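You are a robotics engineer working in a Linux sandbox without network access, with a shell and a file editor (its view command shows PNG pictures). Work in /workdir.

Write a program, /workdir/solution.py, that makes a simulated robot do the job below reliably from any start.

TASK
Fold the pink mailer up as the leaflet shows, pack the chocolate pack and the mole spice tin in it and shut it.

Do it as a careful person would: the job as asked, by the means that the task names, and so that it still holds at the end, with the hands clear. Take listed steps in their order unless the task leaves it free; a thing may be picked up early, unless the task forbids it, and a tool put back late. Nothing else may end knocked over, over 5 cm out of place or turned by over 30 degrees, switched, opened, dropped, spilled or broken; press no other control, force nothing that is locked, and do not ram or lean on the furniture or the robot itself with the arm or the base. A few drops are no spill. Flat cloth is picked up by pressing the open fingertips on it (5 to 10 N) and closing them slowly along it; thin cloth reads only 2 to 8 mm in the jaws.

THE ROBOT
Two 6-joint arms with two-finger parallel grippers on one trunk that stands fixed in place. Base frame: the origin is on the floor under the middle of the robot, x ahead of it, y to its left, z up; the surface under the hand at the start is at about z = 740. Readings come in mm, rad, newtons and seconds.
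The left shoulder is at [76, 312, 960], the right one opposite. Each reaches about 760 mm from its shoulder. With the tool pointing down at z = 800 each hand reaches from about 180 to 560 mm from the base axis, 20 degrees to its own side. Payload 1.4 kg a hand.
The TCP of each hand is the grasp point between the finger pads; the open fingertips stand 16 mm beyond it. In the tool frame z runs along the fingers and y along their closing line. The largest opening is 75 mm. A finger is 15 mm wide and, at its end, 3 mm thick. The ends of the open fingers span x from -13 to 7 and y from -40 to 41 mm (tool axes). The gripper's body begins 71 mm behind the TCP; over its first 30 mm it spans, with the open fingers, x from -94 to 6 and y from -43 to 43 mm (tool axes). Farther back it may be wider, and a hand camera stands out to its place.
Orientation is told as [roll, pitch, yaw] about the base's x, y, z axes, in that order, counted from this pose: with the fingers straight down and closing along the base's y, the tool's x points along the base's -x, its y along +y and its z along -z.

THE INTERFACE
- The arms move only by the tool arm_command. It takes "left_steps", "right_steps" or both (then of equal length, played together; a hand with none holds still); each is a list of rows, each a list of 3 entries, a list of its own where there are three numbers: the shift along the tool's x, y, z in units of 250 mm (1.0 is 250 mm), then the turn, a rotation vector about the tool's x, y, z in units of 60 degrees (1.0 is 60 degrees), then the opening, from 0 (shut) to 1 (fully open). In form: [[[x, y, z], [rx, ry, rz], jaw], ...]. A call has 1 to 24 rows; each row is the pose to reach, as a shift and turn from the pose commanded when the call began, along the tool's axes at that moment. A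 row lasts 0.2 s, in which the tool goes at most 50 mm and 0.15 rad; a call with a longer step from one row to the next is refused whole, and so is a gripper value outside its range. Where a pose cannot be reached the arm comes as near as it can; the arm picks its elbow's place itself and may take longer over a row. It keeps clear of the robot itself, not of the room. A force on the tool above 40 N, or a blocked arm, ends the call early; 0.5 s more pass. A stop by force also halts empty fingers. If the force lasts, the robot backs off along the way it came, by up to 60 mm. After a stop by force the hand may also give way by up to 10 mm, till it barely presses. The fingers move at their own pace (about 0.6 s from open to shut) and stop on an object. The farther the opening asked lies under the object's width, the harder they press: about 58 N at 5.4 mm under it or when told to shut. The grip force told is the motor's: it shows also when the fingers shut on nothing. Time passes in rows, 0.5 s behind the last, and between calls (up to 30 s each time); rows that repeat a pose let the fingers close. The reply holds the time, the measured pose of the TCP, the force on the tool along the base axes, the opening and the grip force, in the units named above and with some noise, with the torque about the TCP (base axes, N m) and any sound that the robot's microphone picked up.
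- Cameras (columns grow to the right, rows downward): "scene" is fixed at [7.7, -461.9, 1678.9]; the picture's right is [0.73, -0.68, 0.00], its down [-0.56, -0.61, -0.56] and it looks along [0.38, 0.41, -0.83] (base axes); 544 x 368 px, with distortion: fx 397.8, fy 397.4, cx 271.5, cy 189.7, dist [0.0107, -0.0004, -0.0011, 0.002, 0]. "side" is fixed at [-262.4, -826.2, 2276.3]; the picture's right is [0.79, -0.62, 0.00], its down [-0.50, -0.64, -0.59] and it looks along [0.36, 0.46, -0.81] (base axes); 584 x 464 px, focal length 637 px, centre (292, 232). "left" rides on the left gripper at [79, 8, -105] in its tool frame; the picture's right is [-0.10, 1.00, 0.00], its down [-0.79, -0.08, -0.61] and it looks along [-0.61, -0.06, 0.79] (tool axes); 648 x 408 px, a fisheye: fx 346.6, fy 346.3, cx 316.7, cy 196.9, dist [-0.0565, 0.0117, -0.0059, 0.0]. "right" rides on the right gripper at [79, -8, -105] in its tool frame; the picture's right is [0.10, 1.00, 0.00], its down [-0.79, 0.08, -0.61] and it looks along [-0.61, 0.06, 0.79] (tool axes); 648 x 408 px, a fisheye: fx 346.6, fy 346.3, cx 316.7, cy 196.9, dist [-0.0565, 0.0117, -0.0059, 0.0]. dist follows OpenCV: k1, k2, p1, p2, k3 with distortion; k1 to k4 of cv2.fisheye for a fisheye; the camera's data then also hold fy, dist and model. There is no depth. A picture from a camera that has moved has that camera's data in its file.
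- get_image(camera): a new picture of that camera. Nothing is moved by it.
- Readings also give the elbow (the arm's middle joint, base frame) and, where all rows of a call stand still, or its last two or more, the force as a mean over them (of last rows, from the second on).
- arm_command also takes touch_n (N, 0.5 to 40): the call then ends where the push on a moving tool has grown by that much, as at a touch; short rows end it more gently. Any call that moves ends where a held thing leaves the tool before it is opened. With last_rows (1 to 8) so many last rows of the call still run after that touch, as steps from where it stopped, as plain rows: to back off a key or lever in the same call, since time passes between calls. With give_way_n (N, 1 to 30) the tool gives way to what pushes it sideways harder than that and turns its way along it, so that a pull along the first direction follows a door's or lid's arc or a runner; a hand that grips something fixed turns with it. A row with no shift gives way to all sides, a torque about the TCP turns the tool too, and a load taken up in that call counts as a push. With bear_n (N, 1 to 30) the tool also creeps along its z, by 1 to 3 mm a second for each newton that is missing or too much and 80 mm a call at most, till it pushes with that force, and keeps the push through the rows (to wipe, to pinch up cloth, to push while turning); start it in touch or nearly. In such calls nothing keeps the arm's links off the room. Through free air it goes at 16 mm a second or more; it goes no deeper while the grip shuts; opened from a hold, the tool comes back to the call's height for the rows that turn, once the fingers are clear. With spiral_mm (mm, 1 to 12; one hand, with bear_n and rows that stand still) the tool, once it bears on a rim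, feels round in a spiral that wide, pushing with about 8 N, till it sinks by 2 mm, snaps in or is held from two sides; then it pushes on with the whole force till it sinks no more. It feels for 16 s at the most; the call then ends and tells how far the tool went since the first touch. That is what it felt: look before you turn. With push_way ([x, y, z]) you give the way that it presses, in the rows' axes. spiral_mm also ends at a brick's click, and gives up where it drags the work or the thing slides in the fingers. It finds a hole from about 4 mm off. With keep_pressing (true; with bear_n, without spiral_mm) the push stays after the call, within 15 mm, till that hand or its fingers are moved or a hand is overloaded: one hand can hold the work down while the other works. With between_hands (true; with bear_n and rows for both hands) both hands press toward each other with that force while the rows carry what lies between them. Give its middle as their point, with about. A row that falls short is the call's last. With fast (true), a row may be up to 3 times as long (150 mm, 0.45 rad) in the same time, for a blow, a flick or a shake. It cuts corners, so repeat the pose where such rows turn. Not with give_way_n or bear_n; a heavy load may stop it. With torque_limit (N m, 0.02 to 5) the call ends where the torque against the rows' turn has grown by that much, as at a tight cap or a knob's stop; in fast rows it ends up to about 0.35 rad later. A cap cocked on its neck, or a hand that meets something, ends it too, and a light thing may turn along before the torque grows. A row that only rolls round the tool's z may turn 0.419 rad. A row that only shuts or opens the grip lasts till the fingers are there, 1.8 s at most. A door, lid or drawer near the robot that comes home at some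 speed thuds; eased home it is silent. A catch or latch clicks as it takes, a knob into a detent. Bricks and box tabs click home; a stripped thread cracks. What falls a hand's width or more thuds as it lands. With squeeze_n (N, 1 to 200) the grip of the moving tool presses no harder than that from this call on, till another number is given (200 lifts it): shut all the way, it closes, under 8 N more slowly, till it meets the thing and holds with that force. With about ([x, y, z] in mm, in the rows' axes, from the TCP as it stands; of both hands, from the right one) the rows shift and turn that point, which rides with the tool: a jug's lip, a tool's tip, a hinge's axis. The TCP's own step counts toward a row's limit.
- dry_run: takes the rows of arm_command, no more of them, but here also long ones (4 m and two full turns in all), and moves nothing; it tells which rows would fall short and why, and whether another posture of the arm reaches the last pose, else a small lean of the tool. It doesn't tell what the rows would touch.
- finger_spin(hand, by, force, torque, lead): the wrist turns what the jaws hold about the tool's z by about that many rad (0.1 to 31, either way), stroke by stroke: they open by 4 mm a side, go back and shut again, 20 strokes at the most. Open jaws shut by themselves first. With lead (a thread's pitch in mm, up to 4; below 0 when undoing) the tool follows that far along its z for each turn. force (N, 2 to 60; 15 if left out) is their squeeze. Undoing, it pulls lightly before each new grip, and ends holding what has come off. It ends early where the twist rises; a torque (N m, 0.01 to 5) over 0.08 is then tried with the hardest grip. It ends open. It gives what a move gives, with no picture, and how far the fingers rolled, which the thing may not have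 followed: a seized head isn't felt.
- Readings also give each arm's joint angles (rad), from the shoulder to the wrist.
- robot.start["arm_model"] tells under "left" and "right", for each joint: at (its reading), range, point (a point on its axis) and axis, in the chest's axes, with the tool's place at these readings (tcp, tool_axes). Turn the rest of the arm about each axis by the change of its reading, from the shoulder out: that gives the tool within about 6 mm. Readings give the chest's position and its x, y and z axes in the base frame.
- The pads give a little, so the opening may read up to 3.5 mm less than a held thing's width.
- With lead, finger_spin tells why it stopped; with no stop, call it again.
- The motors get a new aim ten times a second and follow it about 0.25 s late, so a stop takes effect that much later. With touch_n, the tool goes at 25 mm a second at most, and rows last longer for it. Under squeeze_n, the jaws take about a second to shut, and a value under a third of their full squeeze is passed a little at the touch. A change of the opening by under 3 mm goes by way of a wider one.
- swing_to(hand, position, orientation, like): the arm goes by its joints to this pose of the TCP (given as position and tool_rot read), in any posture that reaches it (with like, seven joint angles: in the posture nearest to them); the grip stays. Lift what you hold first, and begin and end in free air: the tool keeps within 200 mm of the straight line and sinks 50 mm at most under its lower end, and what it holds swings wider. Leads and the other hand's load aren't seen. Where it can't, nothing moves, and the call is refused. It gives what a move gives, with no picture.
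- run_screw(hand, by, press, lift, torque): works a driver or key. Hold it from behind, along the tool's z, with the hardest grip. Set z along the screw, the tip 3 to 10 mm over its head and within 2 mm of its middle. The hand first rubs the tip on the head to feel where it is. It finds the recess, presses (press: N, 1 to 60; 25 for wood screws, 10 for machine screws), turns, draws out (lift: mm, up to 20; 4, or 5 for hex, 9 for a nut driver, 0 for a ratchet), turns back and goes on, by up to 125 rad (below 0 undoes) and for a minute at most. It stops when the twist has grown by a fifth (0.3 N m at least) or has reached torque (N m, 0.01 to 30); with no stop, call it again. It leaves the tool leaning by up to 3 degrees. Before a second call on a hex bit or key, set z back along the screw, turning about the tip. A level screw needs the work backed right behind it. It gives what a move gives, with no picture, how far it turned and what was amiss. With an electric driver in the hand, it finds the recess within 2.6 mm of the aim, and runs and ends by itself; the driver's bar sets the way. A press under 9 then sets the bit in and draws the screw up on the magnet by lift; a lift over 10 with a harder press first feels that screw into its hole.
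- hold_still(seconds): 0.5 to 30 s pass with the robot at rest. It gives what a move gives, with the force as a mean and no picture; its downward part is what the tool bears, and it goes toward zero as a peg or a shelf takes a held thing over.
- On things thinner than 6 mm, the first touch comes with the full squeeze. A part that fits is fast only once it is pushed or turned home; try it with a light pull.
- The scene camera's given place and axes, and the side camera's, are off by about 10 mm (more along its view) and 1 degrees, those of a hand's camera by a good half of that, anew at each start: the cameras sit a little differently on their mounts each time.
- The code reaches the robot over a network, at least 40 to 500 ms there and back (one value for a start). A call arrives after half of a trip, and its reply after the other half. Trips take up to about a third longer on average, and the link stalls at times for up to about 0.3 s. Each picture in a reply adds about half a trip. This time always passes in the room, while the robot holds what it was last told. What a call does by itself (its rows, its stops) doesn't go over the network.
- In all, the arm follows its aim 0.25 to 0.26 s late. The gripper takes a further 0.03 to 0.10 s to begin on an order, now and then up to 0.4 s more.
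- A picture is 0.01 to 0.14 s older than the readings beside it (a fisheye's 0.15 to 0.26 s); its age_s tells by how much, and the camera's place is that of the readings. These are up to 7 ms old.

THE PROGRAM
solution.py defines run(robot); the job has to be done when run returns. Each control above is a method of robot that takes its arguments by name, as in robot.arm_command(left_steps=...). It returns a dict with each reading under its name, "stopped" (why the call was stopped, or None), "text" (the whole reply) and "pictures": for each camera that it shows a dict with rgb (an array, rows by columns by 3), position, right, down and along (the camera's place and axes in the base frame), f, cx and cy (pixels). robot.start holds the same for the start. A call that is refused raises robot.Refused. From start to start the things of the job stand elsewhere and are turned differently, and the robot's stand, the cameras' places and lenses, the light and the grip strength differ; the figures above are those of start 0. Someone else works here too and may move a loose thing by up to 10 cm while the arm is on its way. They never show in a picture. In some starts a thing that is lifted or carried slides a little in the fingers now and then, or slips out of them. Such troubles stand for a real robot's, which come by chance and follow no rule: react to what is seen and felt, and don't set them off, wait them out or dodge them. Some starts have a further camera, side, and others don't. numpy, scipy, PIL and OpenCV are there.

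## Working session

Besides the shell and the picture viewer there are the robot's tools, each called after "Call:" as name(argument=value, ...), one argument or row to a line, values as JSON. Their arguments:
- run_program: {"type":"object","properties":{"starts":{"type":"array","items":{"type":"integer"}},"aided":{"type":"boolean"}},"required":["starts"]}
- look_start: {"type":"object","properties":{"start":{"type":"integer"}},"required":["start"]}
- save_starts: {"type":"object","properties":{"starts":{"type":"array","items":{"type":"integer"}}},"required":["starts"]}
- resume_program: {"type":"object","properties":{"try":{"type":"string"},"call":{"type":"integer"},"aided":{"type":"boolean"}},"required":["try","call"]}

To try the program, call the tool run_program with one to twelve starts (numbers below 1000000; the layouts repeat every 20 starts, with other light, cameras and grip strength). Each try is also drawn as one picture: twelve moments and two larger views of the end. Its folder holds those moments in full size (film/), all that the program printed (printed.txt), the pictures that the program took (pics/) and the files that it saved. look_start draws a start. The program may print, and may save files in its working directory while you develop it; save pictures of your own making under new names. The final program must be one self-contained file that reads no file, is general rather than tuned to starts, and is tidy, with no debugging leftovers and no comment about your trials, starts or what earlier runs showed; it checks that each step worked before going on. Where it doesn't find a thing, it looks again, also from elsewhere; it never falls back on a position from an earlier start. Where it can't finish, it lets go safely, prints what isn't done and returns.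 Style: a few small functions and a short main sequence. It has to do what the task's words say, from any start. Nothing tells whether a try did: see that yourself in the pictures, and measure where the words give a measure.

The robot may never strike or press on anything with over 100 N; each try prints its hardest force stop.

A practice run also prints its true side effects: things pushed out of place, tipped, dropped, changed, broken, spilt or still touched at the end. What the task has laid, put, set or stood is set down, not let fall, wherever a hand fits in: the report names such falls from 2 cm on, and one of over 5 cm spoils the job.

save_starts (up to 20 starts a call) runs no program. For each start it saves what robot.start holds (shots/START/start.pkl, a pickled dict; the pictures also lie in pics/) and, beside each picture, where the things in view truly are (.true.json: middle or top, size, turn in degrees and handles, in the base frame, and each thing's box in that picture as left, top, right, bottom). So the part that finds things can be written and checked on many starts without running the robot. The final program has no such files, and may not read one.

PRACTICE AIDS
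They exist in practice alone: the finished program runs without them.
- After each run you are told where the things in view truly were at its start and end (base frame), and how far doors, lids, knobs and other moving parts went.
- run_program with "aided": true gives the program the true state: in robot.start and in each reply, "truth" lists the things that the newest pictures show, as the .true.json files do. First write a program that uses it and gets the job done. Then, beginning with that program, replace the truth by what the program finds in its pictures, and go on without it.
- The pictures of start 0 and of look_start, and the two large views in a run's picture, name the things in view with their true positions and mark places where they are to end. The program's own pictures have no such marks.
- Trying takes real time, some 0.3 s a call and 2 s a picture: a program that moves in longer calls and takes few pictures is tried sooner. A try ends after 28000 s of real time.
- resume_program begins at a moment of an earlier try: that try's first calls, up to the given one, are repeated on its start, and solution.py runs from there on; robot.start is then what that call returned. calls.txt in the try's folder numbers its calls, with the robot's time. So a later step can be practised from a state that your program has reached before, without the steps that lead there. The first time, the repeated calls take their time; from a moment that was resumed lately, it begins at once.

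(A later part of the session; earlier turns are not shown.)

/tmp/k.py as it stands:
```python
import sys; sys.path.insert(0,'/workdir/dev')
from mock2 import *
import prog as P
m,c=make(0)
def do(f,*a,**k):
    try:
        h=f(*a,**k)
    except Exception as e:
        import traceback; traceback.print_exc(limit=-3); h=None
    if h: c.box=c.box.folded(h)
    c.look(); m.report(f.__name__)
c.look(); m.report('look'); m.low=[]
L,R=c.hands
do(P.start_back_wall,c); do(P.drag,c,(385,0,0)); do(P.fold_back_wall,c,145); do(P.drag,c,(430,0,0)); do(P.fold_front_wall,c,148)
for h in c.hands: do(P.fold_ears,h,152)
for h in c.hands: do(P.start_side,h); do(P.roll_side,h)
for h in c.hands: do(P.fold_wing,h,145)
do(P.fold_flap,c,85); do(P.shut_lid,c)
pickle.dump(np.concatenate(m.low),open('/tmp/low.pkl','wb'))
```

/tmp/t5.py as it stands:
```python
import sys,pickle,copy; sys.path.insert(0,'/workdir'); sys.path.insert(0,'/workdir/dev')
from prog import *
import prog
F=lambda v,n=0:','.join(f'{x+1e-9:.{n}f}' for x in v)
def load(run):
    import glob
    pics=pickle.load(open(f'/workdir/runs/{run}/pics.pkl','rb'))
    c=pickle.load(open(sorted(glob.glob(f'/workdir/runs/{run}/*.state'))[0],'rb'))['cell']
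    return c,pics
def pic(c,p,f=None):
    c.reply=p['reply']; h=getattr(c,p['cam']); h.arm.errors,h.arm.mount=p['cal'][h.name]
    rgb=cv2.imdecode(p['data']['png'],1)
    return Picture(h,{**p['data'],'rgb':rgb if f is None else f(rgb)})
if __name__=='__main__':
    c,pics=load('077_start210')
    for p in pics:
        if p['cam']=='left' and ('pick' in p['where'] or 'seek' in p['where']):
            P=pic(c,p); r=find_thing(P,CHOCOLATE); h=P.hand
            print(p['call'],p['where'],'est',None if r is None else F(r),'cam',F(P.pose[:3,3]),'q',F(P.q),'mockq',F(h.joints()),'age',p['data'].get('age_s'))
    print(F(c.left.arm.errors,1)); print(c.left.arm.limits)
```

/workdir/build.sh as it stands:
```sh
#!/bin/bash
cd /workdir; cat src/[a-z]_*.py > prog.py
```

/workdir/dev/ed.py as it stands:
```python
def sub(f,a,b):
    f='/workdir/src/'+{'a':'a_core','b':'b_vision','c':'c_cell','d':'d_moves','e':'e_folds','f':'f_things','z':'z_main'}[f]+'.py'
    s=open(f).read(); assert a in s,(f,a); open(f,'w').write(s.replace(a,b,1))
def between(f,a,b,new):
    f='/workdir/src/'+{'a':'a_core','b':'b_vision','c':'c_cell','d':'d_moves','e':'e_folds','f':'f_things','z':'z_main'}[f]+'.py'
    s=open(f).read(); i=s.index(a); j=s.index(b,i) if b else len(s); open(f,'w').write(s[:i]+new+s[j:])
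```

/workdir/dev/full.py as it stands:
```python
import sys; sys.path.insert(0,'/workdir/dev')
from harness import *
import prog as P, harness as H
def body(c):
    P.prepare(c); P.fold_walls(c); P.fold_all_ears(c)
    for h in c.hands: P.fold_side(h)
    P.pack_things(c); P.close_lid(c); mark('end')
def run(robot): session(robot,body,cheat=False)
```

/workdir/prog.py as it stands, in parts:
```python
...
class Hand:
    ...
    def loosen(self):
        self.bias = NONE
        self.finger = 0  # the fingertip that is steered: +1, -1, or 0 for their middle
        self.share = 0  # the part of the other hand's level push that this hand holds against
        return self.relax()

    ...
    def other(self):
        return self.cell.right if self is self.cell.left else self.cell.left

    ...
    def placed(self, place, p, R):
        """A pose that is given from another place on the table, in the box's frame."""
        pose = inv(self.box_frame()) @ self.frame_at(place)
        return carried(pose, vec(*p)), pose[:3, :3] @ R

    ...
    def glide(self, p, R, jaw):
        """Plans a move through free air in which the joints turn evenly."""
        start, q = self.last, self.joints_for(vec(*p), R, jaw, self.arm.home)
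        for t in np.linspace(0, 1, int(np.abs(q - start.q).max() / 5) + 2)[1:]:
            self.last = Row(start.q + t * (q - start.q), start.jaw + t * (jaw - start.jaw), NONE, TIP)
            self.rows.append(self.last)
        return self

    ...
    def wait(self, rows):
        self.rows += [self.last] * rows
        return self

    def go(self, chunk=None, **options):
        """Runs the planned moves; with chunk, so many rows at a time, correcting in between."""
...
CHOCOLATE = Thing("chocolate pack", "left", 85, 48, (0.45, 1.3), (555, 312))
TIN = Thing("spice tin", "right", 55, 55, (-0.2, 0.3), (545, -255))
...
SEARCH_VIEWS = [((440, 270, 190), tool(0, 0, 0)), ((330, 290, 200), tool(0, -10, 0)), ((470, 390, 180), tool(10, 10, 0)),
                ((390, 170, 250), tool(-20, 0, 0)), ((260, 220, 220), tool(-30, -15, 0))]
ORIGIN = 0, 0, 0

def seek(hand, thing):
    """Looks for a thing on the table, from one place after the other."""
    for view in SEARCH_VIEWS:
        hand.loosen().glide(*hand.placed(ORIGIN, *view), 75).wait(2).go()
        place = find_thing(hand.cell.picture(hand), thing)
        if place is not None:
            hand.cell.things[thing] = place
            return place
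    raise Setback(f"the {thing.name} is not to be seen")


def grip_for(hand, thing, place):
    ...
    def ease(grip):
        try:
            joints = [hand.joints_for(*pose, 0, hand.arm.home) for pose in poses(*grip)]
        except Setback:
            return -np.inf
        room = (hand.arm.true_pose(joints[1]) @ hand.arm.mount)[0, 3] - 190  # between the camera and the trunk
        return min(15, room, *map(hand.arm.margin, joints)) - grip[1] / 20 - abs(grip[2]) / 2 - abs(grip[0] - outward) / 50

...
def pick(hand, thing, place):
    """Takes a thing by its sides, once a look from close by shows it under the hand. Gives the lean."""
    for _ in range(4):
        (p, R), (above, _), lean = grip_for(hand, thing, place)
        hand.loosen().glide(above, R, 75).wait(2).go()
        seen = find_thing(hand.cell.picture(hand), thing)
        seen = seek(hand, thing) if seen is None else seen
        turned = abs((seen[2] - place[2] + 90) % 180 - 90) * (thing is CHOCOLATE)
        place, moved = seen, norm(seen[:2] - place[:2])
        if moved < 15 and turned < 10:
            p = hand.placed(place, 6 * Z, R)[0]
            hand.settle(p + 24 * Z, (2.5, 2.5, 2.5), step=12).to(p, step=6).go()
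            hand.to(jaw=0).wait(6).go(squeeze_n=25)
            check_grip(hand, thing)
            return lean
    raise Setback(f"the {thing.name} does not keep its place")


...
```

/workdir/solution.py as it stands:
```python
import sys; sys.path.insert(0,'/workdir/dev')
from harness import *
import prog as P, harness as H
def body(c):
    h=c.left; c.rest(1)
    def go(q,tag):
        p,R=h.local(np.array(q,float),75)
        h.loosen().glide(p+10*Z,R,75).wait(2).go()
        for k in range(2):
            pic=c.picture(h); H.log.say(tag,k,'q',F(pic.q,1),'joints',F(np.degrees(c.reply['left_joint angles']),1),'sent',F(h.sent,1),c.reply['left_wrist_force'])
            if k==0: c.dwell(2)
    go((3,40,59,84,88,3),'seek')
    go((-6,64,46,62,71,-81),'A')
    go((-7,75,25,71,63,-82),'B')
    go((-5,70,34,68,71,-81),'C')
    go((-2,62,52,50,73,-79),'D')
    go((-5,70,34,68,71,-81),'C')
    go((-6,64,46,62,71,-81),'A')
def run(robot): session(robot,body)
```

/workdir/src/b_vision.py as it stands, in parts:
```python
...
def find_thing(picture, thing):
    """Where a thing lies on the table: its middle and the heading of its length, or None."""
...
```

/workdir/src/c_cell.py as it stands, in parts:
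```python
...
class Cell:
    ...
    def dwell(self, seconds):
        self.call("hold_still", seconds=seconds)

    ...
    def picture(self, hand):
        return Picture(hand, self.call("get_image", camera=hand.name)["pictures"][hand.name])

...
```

```bash
cd /workdir && grep -v dwell runs/080_start210/out.txt | cut -c1-200; cat > /tmp/t8.py <<'EOF'
import pickle,cv2,numpy as np
P=pickle.load(open('/workdir/runs/080_start210/pics.pkl','rb'))
im=[cv2.imdecode(p['data']['png'],0) for p in P]
def sh(a,b):
    pts=cv2.goodFeaturesToTrack(a[:260],80,0.05,8); q,st,_=cv2.calcOpticalFlowPyrLK(a,b,pts,None); d=(q-pts)[st[:,0]>0,0]; return np.median(d,0).round(1)
for i in range(0,len(im),2): print(i//2,sh(im[i],im[i+1]))
print('C',sh(im[7],im[11]),'A',sh(im[3],im[13]))
EOF
python3 /tmp/t8.py
```

```text
1 rest: l -69.8,200.5,210.1 e 0,-1,-0 r0 F 2,-1,1 j0 | r -70.6,201.0,209.3 e 1,-1,1 r0 F 3,0,0 j0 box=61,97,-14 choc=565,362,750 tin=466,-138,750
4 : l 99.0,269.0,196.5 e 0,2,-1 r1 F -5,0,-2 j75 
seek 0 q 3.1,39.8,56.6,86.2,87.4,2.9 joints 3.1,39.8,0.0,56.8,86.1,87.4,2.9 sent 3.0,40.3,56.2,86.5,88.0,3.0,75.0 [-5.2, -0.2, -2.2]
seek 1 q 3.1,39.8,56.7,86.2,87.4,2.9 joints 3.1,39.8,0.0,56.7,86.1,87.4,2.9 sent 3.0,40.3,56.2,86.5,88.0,3.0,75.0 [-4.7, 0.3, -1.7]
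8 : l 251.1,341.4,53.7 e 1,-1,-2 r1 F -5,-1,-1 j75 
A 0 q -6.2,62.9,45.3,63.9,71.3,-80.7 joints -6.0,63.0,0.0,45.0,63.9,71.3,-80.5 sent -6.0,63.6,44.6,63.9,71.0,-81.0,75.0 [-5.1, -0.7, -0.6]
A 1 q -6.2,62.9,45.3,63.9,71.3,-80.7 joints -6.0,63.1,0.0,45.0,63.9,71.3,-80.5 sent -6.0,63.6,44.6,63.9,71.0,-81.0,75.0 [-4.5, -1.0, 0.7]
12 : l 275.7,327.2,50.3 e 2,0,2 r1 F 7,1,-1 j75 
B 0 q -7.1,74.5,24.1,72.9,63.2,-81.8 joints -7.0,75.1,0.0,22.8,73.4,63.2,-81.6 sent -7.0,76.2,20.4,74.5,63.0,-82.0,75.0 [7.1, 0.9, -1.5]
B 1 q -7.1,75.0,23.4,73.4,63.2,-81.8 joints -7.0,75.4,0.0,22.5,73.7,63.2,-81.6 sent -7.0,76.2,20.4,74.5,63.0,-82.0,75.0 [6.7, 1.0, -1.7]
16 : l 265.4,331.7,51.5 e 0,0,1 r0 F -7,-1,0 j75 
C 0 q -5.1,69.6,32.7,69.8,70.8,-81.2 joints -5.0,69.9,0.0,32.1,70.0,70.8,-81.1 sent -5.0,70.0,31.7,70.3,71.0,-81.0,75.0 [-6.8, -0.7, 0.0]
C 1 q -5.2,69.5,32.6,69.7,70.8,-81.2 joints -5.0,69.9,0.0,31.8,70.0,70.8,-81.1 sent -5.0,70.0,31.7,70.3,71.0,-81.0,75.0 [-6.3, -0.8, -0.5]
20 : l 279.3,309.2,43.7 e 2,1,4 r1 F -1,1,-1 j75 
D 0 q -2.2,61.5,51.5,51.6,72.6,-79.4 joints -2.0,61.6,0.0,51.1,51.7,72.6,-79.2 sent -2.0,61.4,50.9,51.7,73.0,-79.0,75.0 [-1.2, 0.7, -1.5]
D 1 q -2.2,61.4,51.5,51.6,72.6,-79.4 joints -2.0,61.6,0.0,51.1,51.7,72.6,-79.2 sent -2.0,61.4,50.9,51.7,73.0,-79.0,75.0 [0.0, 0.9, -1.6]
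24 : l 264.9,332.6,53.0 e 0,-1,-1 r1 F -1,-1,1 j75 
C 0 q -5.0,69.2,33.1,69.7,71.5,-81.0 joints -4.9,69.5,0.0,32.6,69.9,71.5,-80.8 sent -5.0,70.0,31.7,70.3,71.0,-81.0,75.0 [-1.0, -1.1, 1.4]
C 1 q -5.0,69.2,33.1,69.7,71.5,-81.0 joints -4.9,69.5,0.0,32.6,69.9,71.5,-80.9 sent -5.0,70.0,31.7,70.3,71.0,-81.0,75.0 [0.4, -0.7, 0.6]
28 : l 250.9,340.2,50.3 e 2,0,1 r0 F 7,-1,-0 j75 
A 0 q -6.1,63.4,45.2,63.9,71.1,-81.1 joints -5.9,63.6,0.0,44.6,64.1,71.1,-80.9 sent -6.0,63.6,44.6,63.9,71.0,-81.0,75.0 [6.6, -0.6, -0.5]
A 1 q -6.1,63.4,45.2,64.0,71.1,-81.1 joints -6.0,63.6,0.0,44.6,64.1,71.1,-80.9 sent -6.0,63.6,44.6,63.9,71.0,-81.0,75.0 [5.7, 1.7, -0.2]
FIN t=40 real=44 cpu=1 clock=06:26:23
0 [-0.1 -0.1]
1 [-0.2  0.2]
2 [30.1 17.3]
3 [-39.  -16.2]
4 [-0.9 -0.7]
5 [0.3 0.2]
6 [-0.5  0.1]
C [ 3.4 -0.8] A [2.6 3. ]
```

```bash
cd /workdir && cat > /tmp/e2.py <<'EOF'
import sys; sys.path.insert(0,'/workdir/dev')
from ed import *
between('f','def seek(hand, thing):','        if place is not None:','''def glimpse(hand, thing, p, R):
    """Where a thing is seen to lie from a pose, or None."""
    hand.loosen().glide(p, R, 75).go()
    hand.cell.dwell(1.5)  # a stretched arm is slow to come to rest
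    return find_thing(hand.cell.picture(hand), thing)


def seek(hand, thing):
    """Looks for a thing on the table, from one place after the other."""
    for view in SEARCH_VIEWS:
        place = glimpse(hand, thing, *hand.placed(ORIGIN, *view))
''')
sub('f','''        hand.loosen().glide(above, R, 75).wait(2).go()
        seen = find_thing(hand.cell.picture(hand), thing)
''','''        seen = glimpse(hand, thing, above, R)
''')
sub('f','''        return min(15, room, *map(hand.arm.margin, joints)) - grip[1] / 20 - abs(grip[2]) / 2 - abs(grip[0] - outward) / 50''',
'''        elbow = min(q[2] for q in joints) - 25
        return min(15, room, elbow, *map(hand.arm.margin, joints)) - grip[1] / 20 - abs(grip[2]) / 2 - abs(grip[0] - outward) / 50''')
EOF
python3 /tmp/e2.py && ./build.sh && cat > /tmp/t9.py <<'EOF'
import sys,glob; sys.path.insert(0,'/tmp')
from t5 import *
from multiprocessing import Pool
def one(run):
    c,pics=load(run); out=[]
    for i,p in enumerate(pics):
        th=CHOCOLATE if p['cam']=='left' else TIN; t=p['items']['chocolate pack' if th is CHOCOLATE else 'mole spice tin']
        if t is None or 'photograph' in p['where'] or 'find_blank' in p['where'] or t['centre'][2]>752 or abs(t['centre'][1])<110: continue
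        if 'measure' in p['where'] and i%6>1: continue
        for g in (1,1.35,1.7,0.6):
            P=pic(c,p,lambda x:np.uint8(np.clip(x*g,0,255)))
            e=[]
            for T in ([th._replace(hues=(0.45,0.9)),th] if th is CHOCOLATE else [th,th]):
                r=find_thing(P,T); e.append(np.nan if r is None else norm(r[:2]-t['centre'][:2]))
            out.append((th is CHOCOLATE,'measure' in p['where'],g,*e))
    return out
if __name__=='__main__':
    runs=[r.split('/')[-1] for r in sorted(glob.glob('/workdir/runs/076_*'))]
    A=np.array(sum(Pool(2).map(one,runs),[]),float)
    for ch in (1,0):
      for far in (0,1):
        for g in (0.6,1,1.35,1.7):
            a=A[(A[:,0]==ch)&(A[:,1]==far)&(A[:,2]==g)]
            print('choc' if ch else 'tin','far' if far else 'near',g,len(a),*[f'| none {np.isnan(e).sum()} med {np.nanmedian(e):.1f} >12: {(e>12).sum()} >25: {(e>25).sum()} max {np.nanmax(e):.0f}' for e in a[:,3:].T[:1+ch]])
EOF
time python3 /tmp/t9.py 2>&1 | grep -v Warn
```

```text
choc near 0.6 60 | none 4 med 10.6 >12: 22 >25: 0 max 16 | none 1 med 10.6 >12: 22 >25: 0 max 16
choc near 1 60 | none 1 med 10.5 >12: 22 >25: 0 max 16 | none 1 med 10.5 >12: 22 >25: 0 max 16
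choc near 1.35 60 | none 1 med 10.5 >12: 21 >25: 0 max 16 | none 1 med 10.5 >12: 22 >25: 0 max 16
choc near 1.7 60 | none 6 med 10.3 >12: 20 >25: 2 max 29 | none 3 med 10.3 >12: 20 >25: 1 max 27
choc far 0.6 82 | none 9 med 12.4 >12: 41 >25: 0 max 17 | none 3 med 12.4 >12: 44 >25: 0 max 17
choc far 1 82 | none 3 med 12.4 >12: 44 >25: 0 max 17 | none 3 med 12.4 >12: 44 >25: 0 max 17
choc far 1.35 82 | none 5 med 14.6 >12: 55 >25: 0 max 22 | none 3 med 12.6 >12: 44 >25: 0 max 17
choc far 1.7 82 | none 42 med 17.1 >12: 31 >25: 8 max 31 | none 3 med 12.2 >12: 40 >25: 0 max 17
tin near 0.6 55 | none 1 med 10.3 >12: 20 >25: 0 max 19
tin near 1 55 | none 1 med 10.3 >12: 19 >25: 0 max 19
tin near 1.35 55 | none 1 med 10.2 >12: 20 >25: 0 max 19
tin near 1.7 55 | none 5 med 10.8 >12: 23 >25: 0 max 20
tin far 0.6 91 | none 4 med 10.9 >12: 30 >25: 0 max 21
tin far 1 91 | none 4 med 11.0 >12: 31 >25: 0 max 21
tin far 1.35 91 | none 5 med 10.9 >12: 28 >25: 0 max 21
tin far 1.7 91 | none 27 med 10.9 >12: 18 >25: 0 max 21
real	0m15.263s
user	0m28.070s
sys	0m1.239s
```

```bash
cd /workdir && python3 dev/k.py drag >/dev/null && cp dev/full.py solution.py
```

```text
(no output)
```

Call:
run_program(
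  starts=[215,213,210,206,401,409,411,412,414,416,417,418],
  aided=true,
)

```text
start 215: the program ran to its end; ended at 1006 s after 569 calls; force stops 1, the hardest at 40 N; side effects: none; picture: runs/081_start215/film.png
truly, at the start (base frame, mm): pink mailer middle [270.0, -3.0, 741.0], turned -54.0 degrees; chocolate pack middle [471.0, 317.0, 750.0], turned 20.0 degrees; pink mailer inside top [274.0, -1.0, 743.0], turned -54.0 degrees; mole spice tin middle [342.0, -289.0, 750.0], turned -33.0 degrees; pink mailer right inner wall middle [382.0, -155.0, 741.0], turned to -0.0 degrees (shut 90.0, open 0.0); pink mailer right wall top middle [362.0, -128.0, 741.0], turned to -0.0 degrees (shut 90.0, open 0.0); pink mailer right outer wall middle [341.0, -100.0, 741.0], turned to -0.0 degrees (shut 90.0, open 0.0); pink mailer right front ear middle [268.0, -138.0, 741.0], turned to -0.0 degrees (shut 90.0, open 0.0); pink mailer right back ear middle [400.0, -41.0, 741.0], turned to 0.0 degrees (shut 90.0, open 0.0); pink mailer front wall middle [204.0, -52.0, 741.0], turned to 0.0 degrees (shut 90.0, open 0.0); pink mailer right lid wing middle [462.0, 14.0, 741.0], turned to 0.0 degrees (shut 90.0, open 0.0); pink mailer back wall middle [337.0, 46.0, 741.0], turned to -0.0 degrees (shut 90.0, open 0.0); pink mailer lid middle [403.0, 94.0, 741.0], turned to -0.0 degrees (shut 90.0, open 0.0); pink mailer left front ear middle [141.0, 36.0, 741.0], turned to -0.0 degrees (shut 90.0, open 0.0); pink mailer left outer wall middle [199.0, 94.0, 741.0], turned to -0.0 degrees (shut 90.0, open 0.0); pink mailer left back ear middle [272.0, 132.0, 741.0], turned to 0.0 degrees (shut 90.0, open 0.0)
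truly, at the end (base frame, mm): pink mailer middle [417.0, 10.0, 741.0], turned -89.0 degrees; chocolate pack middle [428.0, 12.0, 753.0], turned -90.0 degrees; mole spice tin middle [416.0, 10.0, 773.0], turned -76.0 degrees; pink mailer left wall top middle [416.0, 96.0, 804.0], turned to 92.5 degrees (shut 90.0, open 0.0); pink mailer right wall top middle [419.0, -75.0, 804.0], turned to 94.0 degrees (shut 90.0, open 0.0); pink mailer left front ear middle [384.0, 95.0, 773.0], turned to 89.4 degrees (shut 90.0, open 0.0); pink mailer right front ear middle [387.0, -75.0, 773.0], turned to 89.8 degrees (shut 90.0, open 0.0); pink mailer left outer wall middle [416.0, 99.0, 773.0], turned to 89.6 degrees (shut 90.0, open 0.0); pink mailer right outer wall middle [419.0, -78.0, 773.0], turned to 89.6 degrees (shut 90.0, open 0.0); pink mailer left lid wing middle [417.0, 86.0, 779.0], turned to 94.1 degrees (shut 90.0, open 0.0); pink mailer left inner wall middle [416.0, 92.0, 774.0], turned to 86.8 degrees (shut 90.0, open 0.0); pink mailer right lid wing middle [420.0, -67.0, 779.0], turned to 89.2 degrees (shut 90.0, open 0.0); pink mailer right inner wall middle [418.0, -71.0, 773.0], turned to 85.3 degrees (shut 90.0, open 0.0); pink mailer left back ear middle [444.0, 96.0, 771.0], turned to 89.5 degrees (shut 90.0, open 0.0); pink mailer right back ear middle [447.0, -74.0, 771.0], turned to 90.0 degrees (shut 90.0, open 0.0); pink mailer lid middle [417.0, 10.0, 802.0], turned to 91.4 degrees (shut 90.0, open 0.0)
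truly, parts that move: pink mailer right inner wall turns from 90 (shut) to 0 (open) degrees: -0 at the start, -0 to 104.3 on the way, 85.3 at the end; pink mailer right wall top turns from 90 (shut) to 0 (open) degrees: -0 at the start, -0 to 95.4 on the way, 94 at the end; pink mailer right outer wall turns from 90 (shut) to 0 (open) degrees: -0 at the start, -0 to 90.5 on the way, 89.6 at the end; pink mailer right front ear turns from 90 (shut) to 0 (open) degrees: -0 at the start, -32.9 to 163.3 on the way, 89.8 at the end; pink mailer right back ear turns from 90 (shut) to 0 (open) degrees: 0 at the start, -10 to 167 on the way, 90 at the end; pink mailer front wall turns from 90 (shut) to 0 (open) degrees: 0 at the start, 0 to 148.2 on the way, 85 at the end; pink mailer right lid wing turns from 90 (shut) to 0 (open) degrees: 0 at the start, 0 to 156.3 on the way, 89.2 at the end; pink mailer back wall turns from 90 (shut) to 0 (open) degrees: -0 at the start, -0 to 145.1 on the way, 91.2 at the end

start 213: the program ran to its end; ended at 962 s after 533 calls; force stops 0; side effects: none; picture: runs/081_start213/film.png
truly, at the start (base frame, mm): pink mailer middle [328.0, -140.0, 741.0], turned -74.0 degrees; chocolate pack middle [453.0, 203.0, 750.0], turned 58.0 degrees; pink mailer inside top [331.0, -139.0, 743.0], turned -74.0 degrees; mole spice tin middle [558.0, -345.0, 750.0], turned -70.0 degrees; pink mailer right inner wall middle [379.0, -322.0, 741.0], turned to -0.0 degrees (shut 90.0, open 0.0); masa trough middle [531.0, -732.0, 752.0], turned -82.0 degrees; pink mailer right wall top middle [370.0, -289.0, 741.0], turned to -0.0 degrees (shut 90.0, open 0.0); pink mailer right front ear middle [279.0, -266.0, 741.0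], turned to -0.0 degrees (shut 90.0, open 0.0); pink mailer right outer wall middle [361.0, -256.0, 741.0], turned to -0.0 degrees (shut 90.0, open 0.0)
truly, at the end (base frame, mm): pink mailer middle [394.0, 2.0, 741.0], turned -89.0 degrees; chocolate pack middle [401.0, 5.0, 753.0], turned -90.0 degrees; pink mailer inside top [398.0, 2.0, 743.0], turned -89.0 degrees; mole spice tin middle [397.0, 3.0, 773.0], turned -65.0 degrees; pink mailer right wall top middle [396.0, -84.0, 804.0], turned to 94.0 degrees (shut 90.0, open 0.0); pink mailer left wall top middle [393.0, 87.0, 804.0], turned to 92.8 degrees (shut 90.0, open 0.0); pink mailer right front ear middle [364.0, -84.0, 773.0], turned to 89.6 degrees (shut 90.0, open 0.0); pink mailer left front ear middle [361.0, 86.0, 773.0], turned to 89.4 degrees (shut 90.0, open 0.0); pink mailer right outer wall middle [396.0, -87.0, 773.0], turned to 89.6 degrees (shut 90.0, open 0.0); pink mailer left outer wall middle [393.0, 90.0, 773.0], turned to 89.6 degrees (shut 90.0, open 0.0); pink mailer right lid wing middle [397.0, -75.0, 779.0], turned to 90.5 degrees (shut 90.0, open 0.0); pink mailer right inner wall middle [396.0, -80.0, 773.0], turned to 85.4 degrees (shut 90.0, open 0.0); pink mailer left lid wing middle [394.0, 76.0, 779.0], turned to 95.8 degrees (shut 90.0, open 0.0); pink mailer left inner wall middle [393.0, 83.0, 774.0], turned to 86.6 degrees (shut 90.0, open 0.0); pink mailer right back ear middle [424.0, -83.0, 771.0], turned to 89.7 degrees (shut 90.0, open 0.0); pink mailer left back ear middle [421.0, 87.0, 771.0], turned to 89.5 degrees (shut 90.0, open 0.0)
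truly, parts that move: pink mailer right inner wall turns from 90 (shut) to 0 (open) degrees: -0 at the start, -0 to 102.8 on the way, 85.4 at the end; pink mailer right wall top turns from 90 (shut) to 0 (open) degrees: -0 at the start, -0 to 96.3 on the way, 94 at the end; pink mailer right front ear turns from 90 (shut) to 0 (open) degrees: -0 at the start, -29 to 162.2 on the way, 89.6 at the end; pink mailer right outer wall turns from 90 (shut) to 0 (open) degrees: -0 at the start, -0 to 90.5 on the way, 89.6 at the end; pink mailer front wall turns from 90 (shut) to 0 (open) degrees: 0 at the start, 0 to 147.4 on the way, 85 at the end; pink mailer left front ear turns from 90 (shut) to 0 (open) degrees: -0 at the start, -29.2 to 160.1 on the way, 89.4 at the end; pink mailer left inner wall turns from 90 (shut) to 0 (open) degrees: -0 at the start, -0.1 to 104.8 on the way, 86.6 at the end; pink mailer back wall turns from 90 (shut) to 0 (open) degrees: -0 at the start, -0 to 145.3 on the way, 91.2 at the end

start 210: the program ran to its end; ended at 874 s after 492 calls; force stops 0; side effects: none; picture: runs/081_start210/film.png
truly, at the start (base frame, mm): pink mailer middle [401.0, 97.0, 741.0], turned -104.0 degrees; chocolate pack middle [565.0, 362.0, 750.0], turned 110.0 degrees; pink mailer inside top [405.0, 96.0, 743.0], turned -104.0 degrees; mole spice tin middle [466.0, -138.0, 750.0], turned -64.0 degrees; pink mailer left inner wall middle [447.0, 280.0, 741.0], turned to -0.0 degrees (shut 90.0, open 0.0); pink mailer left wall top middle [439.0, 247.0, 741.0], turned to -0.0 degrees (shut 90.0, open 0.0); pink mailer left front ear middle [348.0, 221.0, 741.0], turned to -0.0 degrees (shut 90.0, open 0.0); pink mailer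 left outer wall middle [430.0, 213.0, 741.0], turned to -0.0 degrees (shut 90.0, open 0.0); pink mailer left back ear middle [506.0, 181.0, 741.0], turned to 0.0 degrees (shut 90.0, open 0.0); pink mailer front wall middle [321.0, 117.0, 741.0], turned to 0.0 degrees (shut 90.0, open 0.0); pink mailer back wall middle [482.0, 76.0, 741.0], turned to -0.0 degrees (shut 90.0, open 0.0); pink mailer left lid wing middle [585.0, 154.0, 741.0], turned to 0.0 degrees (shut 90.0, open 0.0); pink mailer right front ear middle [296.0, 12.0, 741.0], turned to -0.0 degrees (shut 90.0, open 0.0); pink mailer lid middle [561.0, 57.0, 741.0], turned to -0.0 degrees (shut 90.0, open 0.0); pink mailer right inner wall middle [355.0, -87.0, 741.0], turned to -0.0 degrees (shut 90.0, open 0.0); pink mailer right outer wall middle [372.0, -20.0, 741.0], turned to -0.0 degrees (shut 90.0, open 0.0)
truly, at the end (base frame, mm): pink mailer middle [404.0, 5.0, 741.0], turned -88.0 degrees; chocolate pack middle [412.0, 4.0, 753.0], turned 91.0 degrees; pink mailer inside top [408.0, 5.0, 743.0], turned -88.0 degrees; mole spice tin middle [403.0, 8.0, 773.0], turned -88.0 degrees; pink mailer left wall top middle [402.0, 90.0, 804.0], turned to 92.8 degrees (shut 90.0, open 0.0); pink mailer right wall top middle [406.0, -80.0, 804.0], turned to 94.0 degrees (shut 90.0, open 0.0); pink mailer left front ear middle [370.0, 89.0, 773.0], turned to 89.4 degrees (shut 90.0, open 0.0); pink mailer right front ear middle [375.0, -81.0, 773.0], turned to 89.8 degrees (shut 90.0, open 0.0); pink mailer left outer wall middle [401.0, 94.0, 773.0], turned to 89.6 degrees (shut 90.0, open 0.0); pink mailer left lid wing middle [403.0, 82.0, 779.0], turned to 89.0 degrees (shut 90.0, open 0.0); pink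 mailer right outer wall middle [406.0, -83.0, 773.0], turned to 89.6 degrees (shut 90.0, open 0.0); pink mailer left inner wall middle [402.0, 86.0, 774.0], turned to 86.5 degrees (shut 90.0, open 0.0); pink mailer right lid wing middle [407.0, -70.0, 779.0], turned to 94.1 degrees (shut 90.0, open 0.0); pink mailer right inner wall middle [406.0, -76.0, 773.0], turned to 85.3 degrees (shut 90.0, open 0.0); pink mailer left back ear middle [430.0, 91.0, 771.0], turned to 89.5 degrees (shut 90.0, open 0.0); pink mailer right back ear middle [434.0, -79.0, 771.0], turned to 89.8 degrees (shut 90.0, open 0.0)
truly, parts that move: pink mailer left inner wall turns from 90 (shut) to 0 (open) degrees: -0 at the start, -0.1 to 110.8 on the way, 86.5 at the end; pink mailer left wall top turns from 90 (shut) to 0 (open) degrees: -0 at the start, -0 to 96.2 on the way, 92.8 at the end; pink mailer left front ear turns from 90 (shut) to 0 (open) degrees: -0 at the start, -27.9 to 155.2 on the way, 89.4 at the end; pink mailer left outer wall turns from 90 (shut) to 0 (open) degrees: -0 at the start, -1.9 to 90.5 on the way, 89.6 at the end; pink mailer left back ear turns from 90 (shut) to 0 (open) degrees: 0 at the start, -24.4 to 156.5 on the way, 89.5 at the end; pink mailer front wall turns from 90 (shut) to 0 (open) degrees: 0 at the start, 0 to 146.9 on the way, 85 at the end; pink mailer back wall turns from 90 (shut) to 0 (open) degrees: -0 at the start, -0 to 145.2 on the way, 91.2 at the end; pink mailer left lid wing turns from 90 (shut) to 0 (open) degrees: 0 at the start, -7 to 150.1 on the way, 89 at the end

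start 206: the program ran to its end; ended at 1303 s after 589 calls; force stops 3, the hardest at 40 N; side effects: none; picture: runs/081_start206/film.png
truly, at the start (base frame, mm): pink mailer middle [286.0, 159.0, 741.0], turned -81.0 degrees; chocolate pack middle [521.0, 312.0, 750.0], turned -81.0 degrees; pink mailer inside top [290.0, 159.0, 743.0], turned -81.0 degrees; mole spice tin middle [430.0, -193.0, 750.0], turned 107.0 degrees; pink mailer left back ear middle [350.0, 278.0, 741.0], turned to 0.0 degrees (shut 90.0, open 0.0); pink mailer left lid wing middle [433.0, 283.0, 742.0], turned to 0.0 degrees (shut 90.0, open 0.0); pink mailer back wall middle [368.0, 172.0, 741.0], turned to -0.0 degrees (shut 90.0, open 0.0); pink mailer left outer wall middle [268.0, 277.0, 742.0], turned to 0.0 degrees (shut 90.0, open 0.0); pink mailer left wall top middle [262.0, 312.0, 742.0], turned to -0.0 degrees (shut 90.0, open 0.0); pink mailer lid middle [449.0, 184.0, 741.0], turned to -0.0 degrees (shut 90.0, open 0.0); pink mailer left inner wall middle [257.0, 345.0, 742.0], turned to 0.0 degrees (shut 90.0, open 0.0); pink mailer tuck flap middle [525.0, 196.0, 741.0], turned to -0.0 degrees (shut 90.0, open 0.0); pink mailer left front ear middle [189.0, 252.0, 741.0], turned to -0.0 degrees (shut 90.0, open 0.0); pink mailer right lid wing middle [464.0, 85.0, 741.0], turned to 0.0 degrees (shut 90.0, open 0.0); pink mailer right back ear middle [383.0, 65.0, 741.0], turned to 0.0 degrees (shut 90.0, open 0.0); pink mailer front wall middle [204.0, 146.0, 741.0], turned to 0.0 degrees (shut 90.0, open 0.0)
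truly, at the end (base frame, mm): pink mailer middle [393.0, -5.0, 741.0], turned -92.0 degrees; chocolate pack middle [398.0, -2.0, 753.0], turned -93.0 degrees; pink mailer inside top [397.0, -6.0, 743.0], turned -92.0 degrees; mole spice tin middle [395.0, -7.0, 773.0], turned 83.0 degrees; pink mailer left wall top middle [395.0, 80.0, 804.0], turned to 93.2 degrees (shut 90.0, open 0.0); pink mailer right wall top middle [390.0, -91.0, 804.0], turned to 93.8 degrees (shut 90.0, open 0.0); pink mailer left front ear middle [364.0, 81.0, 773.0], turned to 89.4 degrees (shut 90.0, open 0.0); pink mailer right front ear middle [359.0, -89.0, 773.0], turned to 89.6 degrees (shut 90.0, open 0.0); pink mailer left outer wall middle [395.0, 83.0, 773.0], turned to 89.6 degrees (shut 90.0, open 0.0); pink mailer left lid wing middle [396.0, 69.0, 779.0], turned to 97.4 degrees (shut 90.0, open 0.0); pink mailer right outer wall middle [390.0, -94.0, 773.0], turned to 89.6 degrees (shut 90.0, open 0.0); pink mailer left inner wall middle [395.0, 76.0, 773.0], turned to 86.2 degrees (shut 90.0, open 0.0); pink mailer right lid wing middle [392.0, -82.0, 779.0], turned to 92.0 degrees (shut 90.0, open 0.0); pink mailer right inner wall middle [390.0, -87.0, 773.0], turned to 85.5 degrees (shut 90.0, open 0.0); pink mailer left back ear middle [424.0, 79.0, 771.0], turned to 89.5 degrees (shut 90.0, open 0.0); pink mailer right back ear middle [419.0, -91.0, 771.0], turned to 89.5 degrees (shut 90.0, open 0.0)
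truly, parts that move: pink mailer left back ear turns from 90 (shut) to 0 (open) degrees: 0 at the start, -25.1 to 159.9 on the way, 89.5 at the end; pink mailer left lid wing turns from 90 (shut) to 0 (open) degrees: 0 at the start, -9.2 to 164.3 on the way, 97.4 at the end; pink mailer back wall turns from 90 (shut) to 0 (open) degrees: -0 at the start, -0 to 145.5 on the way, 91.2 at the end; pink mailer left outer wall turns from 90 (shut) to 0 (open) degrees: 0 at the start, -1 to 90.5 on the way, 89.6 at the end; pink mailer left wall top turns from 90 (shut) to 0 (open) degrees: -0 at the start, -0 to 96.7 on the way, 93.2 at the end; pink mailer lid turns from 90 (shut) to 0 (open) degrees: -0 at the start, -10 to 91.5 on the way, 91.4 at the end; pink mailer left inner wall turns from 90 (shut) to 0 (open) degrees: 0 at the start, -0.1 to 110.5 on the way, 86.2 at the end; pink mailer tuck flap turns from 90 (shut) to 0 (open) degrees: -0 at the start, -0.1 to 115.7 on the way, 88.1 at the end

start 401: the program ran to its end; ended at 922 s after 533 calls; force stops 1, the hardest at 40 N; side effects: none; picture: runs/081_start401/film.png
truly, at the start (base frame, mm): pink mailer middle [354.0, 82.0, 741.0], turned -93.0 degrees; chocolate pack middle [542.0, 261.0, 750.0], turned -45.0 degrees; pink mailer inside top [358.0, 82.0, 743.0], turned -93.0 degrees; mole spice tin middle [488.0, -272.0, 750.0], turned 60.0 degrees; pink mailer left inner wall middle [365.0, 270.0, 741.0], turned to -0.0 degrees (shut 90.0, open 0.0); pink mailer left wall top middle [363.0, 237.0, 741.0], turned to -0.0 degrees (shut 90.0, open 0.0); pink mailer left outer wall middle [361.0, 202.0, 741.0], turned to -0.0 degrees (shut 90.0, open 0.0); pink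 mailer right inner wall middle [343.0, -107.0, 741.0], turned to -0.0 degrees (shut 90.0, open 0.0); pink mailer left front ear middle [279.0, 194.0, 741.0], turned to -0.0 degrees (shut 90.0, open 0.0); pink mailer right wall top middle [345.0, -73.0, 741.0], turned to -0.0 degrees (shut 90.0, open 0.0)
truly, at the end (base frame, mm): pink mailer middle [398.0, 7.0, 741.0], turned -90.0 degrees; chocolate pack middle [407.0, 10.0, 753.0], turned -90.0 degrees; pink mailer inside top [402.0, 7.0, 743.0], turned -90.0 degrees; mole spice tin middle [398.0, 6.0, 773.0], turned 52.0 degrees; pink mailer right wall top middle [398.0, -78.0, 804.0], turned to 93.9 degrees (shut 90.0, open 0.0); pink mailer left wall top middle [398.0, 93.0, 804.0], turned to 92.8 degrees (shut 90.0, open 0.0); pink mailer right front ear middle [367.0, -78.0, 773.0], turned to 89.7 degrees (shut 90.0, open 0.0); pink mailer left front ear middle [366.0, 92.0, 773.0], turned to 89.4 degrees (shut 90.0, open 0.0); pink mailer right outer wall middle [398.0, -81.0, 773.0], turned to 89.6 degrees (shut 90.0, open 0.0); pink mailer left outer wall middle [398.0, 96.0, 773.0], turned to 89.6 degrees (shut 90.0, open 0.0); pink mailer right lid wing middle [400.0, -69.0, 779.0], turned to 91.0 degrees (shut 90.0, open 0.0); pink mailer left lid wing middle [399.0, 85.0, 779.0], turned to 89.5 degrees (shut 90.0, open 0.0); pink mailer right inner wall middle [398.0, -74.0, 773.0], turned to 85.4 degrees (shut 90.0, open 0.0); pink mailer left inner wall middle [398.0, 89.0, 774.0], turned to 86.6 degrees (shut 90.0, open 0.0); pink mailer right back ear middle [427.0, -78.0, 771.0], turned to 89.5 degrees (shut 90.0, open 0.0); pink mailer left back ear middle [426.0, 93.0, 771.0], turned to 89.5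 degrees (shut 90.0, open 0.0)
truly, parts that move: pink mailer left inner wall turns from 90 (shut) to 0 (open) degrees: -0 at the start, -0.1 to 97.5 on the way, 86.6 at the end; pink mailer left wall top turns from 90 (shut) to 0 (open) degrees: -0 at the start, -0 to 97.5 on the way, 92.8 at the end; pink mailer left outer wall turns from 90 (shut) to 0 (open) degrees: -0 at the start, -1.9 to 90.5 on the way, 89.6 at the end; pink mailer right inner wall turns from 90 (shut) to 0 (open) degrees: -0 at the start, -0 to 109 on the way, 85.4 at the end; pink mailer left front ear turns from 90 (shut) to 0 (open) degrees: -0 at the start, -28.8 to 161.1 on the way, 89.4 at the end; pink mailer right wall top turns from 90 (shut) to 0 (open) degrees: -0 at the start, -0 to 96.4 on the way, 93.9 at the end; pink mailer front wall turns from 90 (shut) to 0 (open) degrees: 0 at the start, 0 to 147.3 on the way, 85.9 at the end; pink mailer left back ear turns from 90 (shut) to 0 (open) degrees: 0 at the start, -24 to 156.9 on the way, 89.5 at the end

start 409: the program ran to its end; ended at 965 s after 554 calls; force stops 1, the hardest at 44 N; side effects: none; picture: runs/081_start409/film.png
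truly, at the start (base frame, mm): pink mailer middle [298.0, -34.0, 741.0], turned -62.0 degrees; chocolate pack middle [519.0, 227.0, 750.0], turned -29.0 degrees; pink mailer inside top [301.0, -32.0, 743.0], turned -62.0 degrees; mole spice tin middle [571.0, -191.0, 750.0], turned -75.0 degrees; pink mailer left inner wall middle [209.0, 133.0, 741.0], turned to -0.0 degrees (shut 90.0, open 0.0); pink mailer right inner wall middle [386.0, -201.0, 741.0], turned to -0.0 degrees (shut 90.0, open 0.0); pink mailer right front ear middle [276.0, -167.0, 741.0], turned to -0.0 degrees (shut 90.0, open 0.0); pink mailer left lid wing middle [396.0, 131.0, 741.0], turned to 0.0 degrees (shut 90.0, open 0.0); pink mailer right wall top middle [370.0, -171.0, 741.0], turned to -0.0 degrees (shut 90.0, open 0.0); pink mailer left wall top middle [225.0, 103.0, 741.0], turned to -0.0 degrees (shut 90.0, open 0.0); pink mailer left back ear middle [319.0, 99.0, 741.0], turned to 0.0 degrees (shut 90.0, open 0.0); masa trough middle [531.0, -632.0, 752.0], turned -82.0 degrees; pink mailer right outer wall middle [354.0, -140.0, 741.0], turned to -0.0 degrees (shut 90.0, open 0.0); pink mailer left outer wall middle [241.0, 72.0, 741.0], turned to -0.0 degrees (shut 90.0, open 0.0)
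truly, at the end (base frame, mm): pink mailer middle [403.0, 13.0, 741.0], turned -89.0 degrees; chocolate pack middle [409.0, 16.0, 753.0], turned -88.0 degrees; pink mailer inside top [407.0, 13.0, 743.0], turned -89.0 degrees; mole spice tin middle [402.0, 15.0, 773.0], turned -90.0 degrees; pink mailer right wall top middle [405.0, -72.0, 804.0], turned to 93.9 degrees (shut 90.0, open 0.0); pink mailer left wall top middle [401.0, 98.0, 805.0], turned to 90.4 degrees (shut 90.0, open 0.0); pink mailer right front ear middle [374.0, -73.0, 773.0], turned to 89.7 degrees (shut 90.0, open 0.0); pink mailer left front ear middle [370.0, 97.0, 773.0], turned to 89.4 degrees (shut 90.0, open 0.0); pink mailer right outer wall middle [405.0, -76.0, 773.0], turned to 89.6 degrees (shut 90.0, open 0.0); pink mailer right lid wing middle [407.0, -65.0, 779.0], turned to 89.0 degrees (shut 90.0, open 0.0); pink mailer left outer wall middle [401.0, 101.0, 773.0], turned to 89.6 degrees (shut 90.0, open 0.0); pink mailer right inner wall middle [405.0, -69.0, 773.0], turned to 85.4 degrees (shut 90.0, open 0.0); pink mailer left lid wing middle [403.0, 87.0, 779.0], turned to 95.7 degrees (shut 90.0, open 0.0); pink mailer left inner wall middle [401.0, 94.0, 774.0], turned to 88.9 degrees (shut 90.0, open 0.0); pink mailer right back ear middle [434.0, -72.0, 771.0], turned to 89.6 degrees (shut 90.0, open 0.0); pink mailer left back ear middle [429.0, 99.0, 771.0], turned to 89.5 degrees (shut 90.0, open 0.0)
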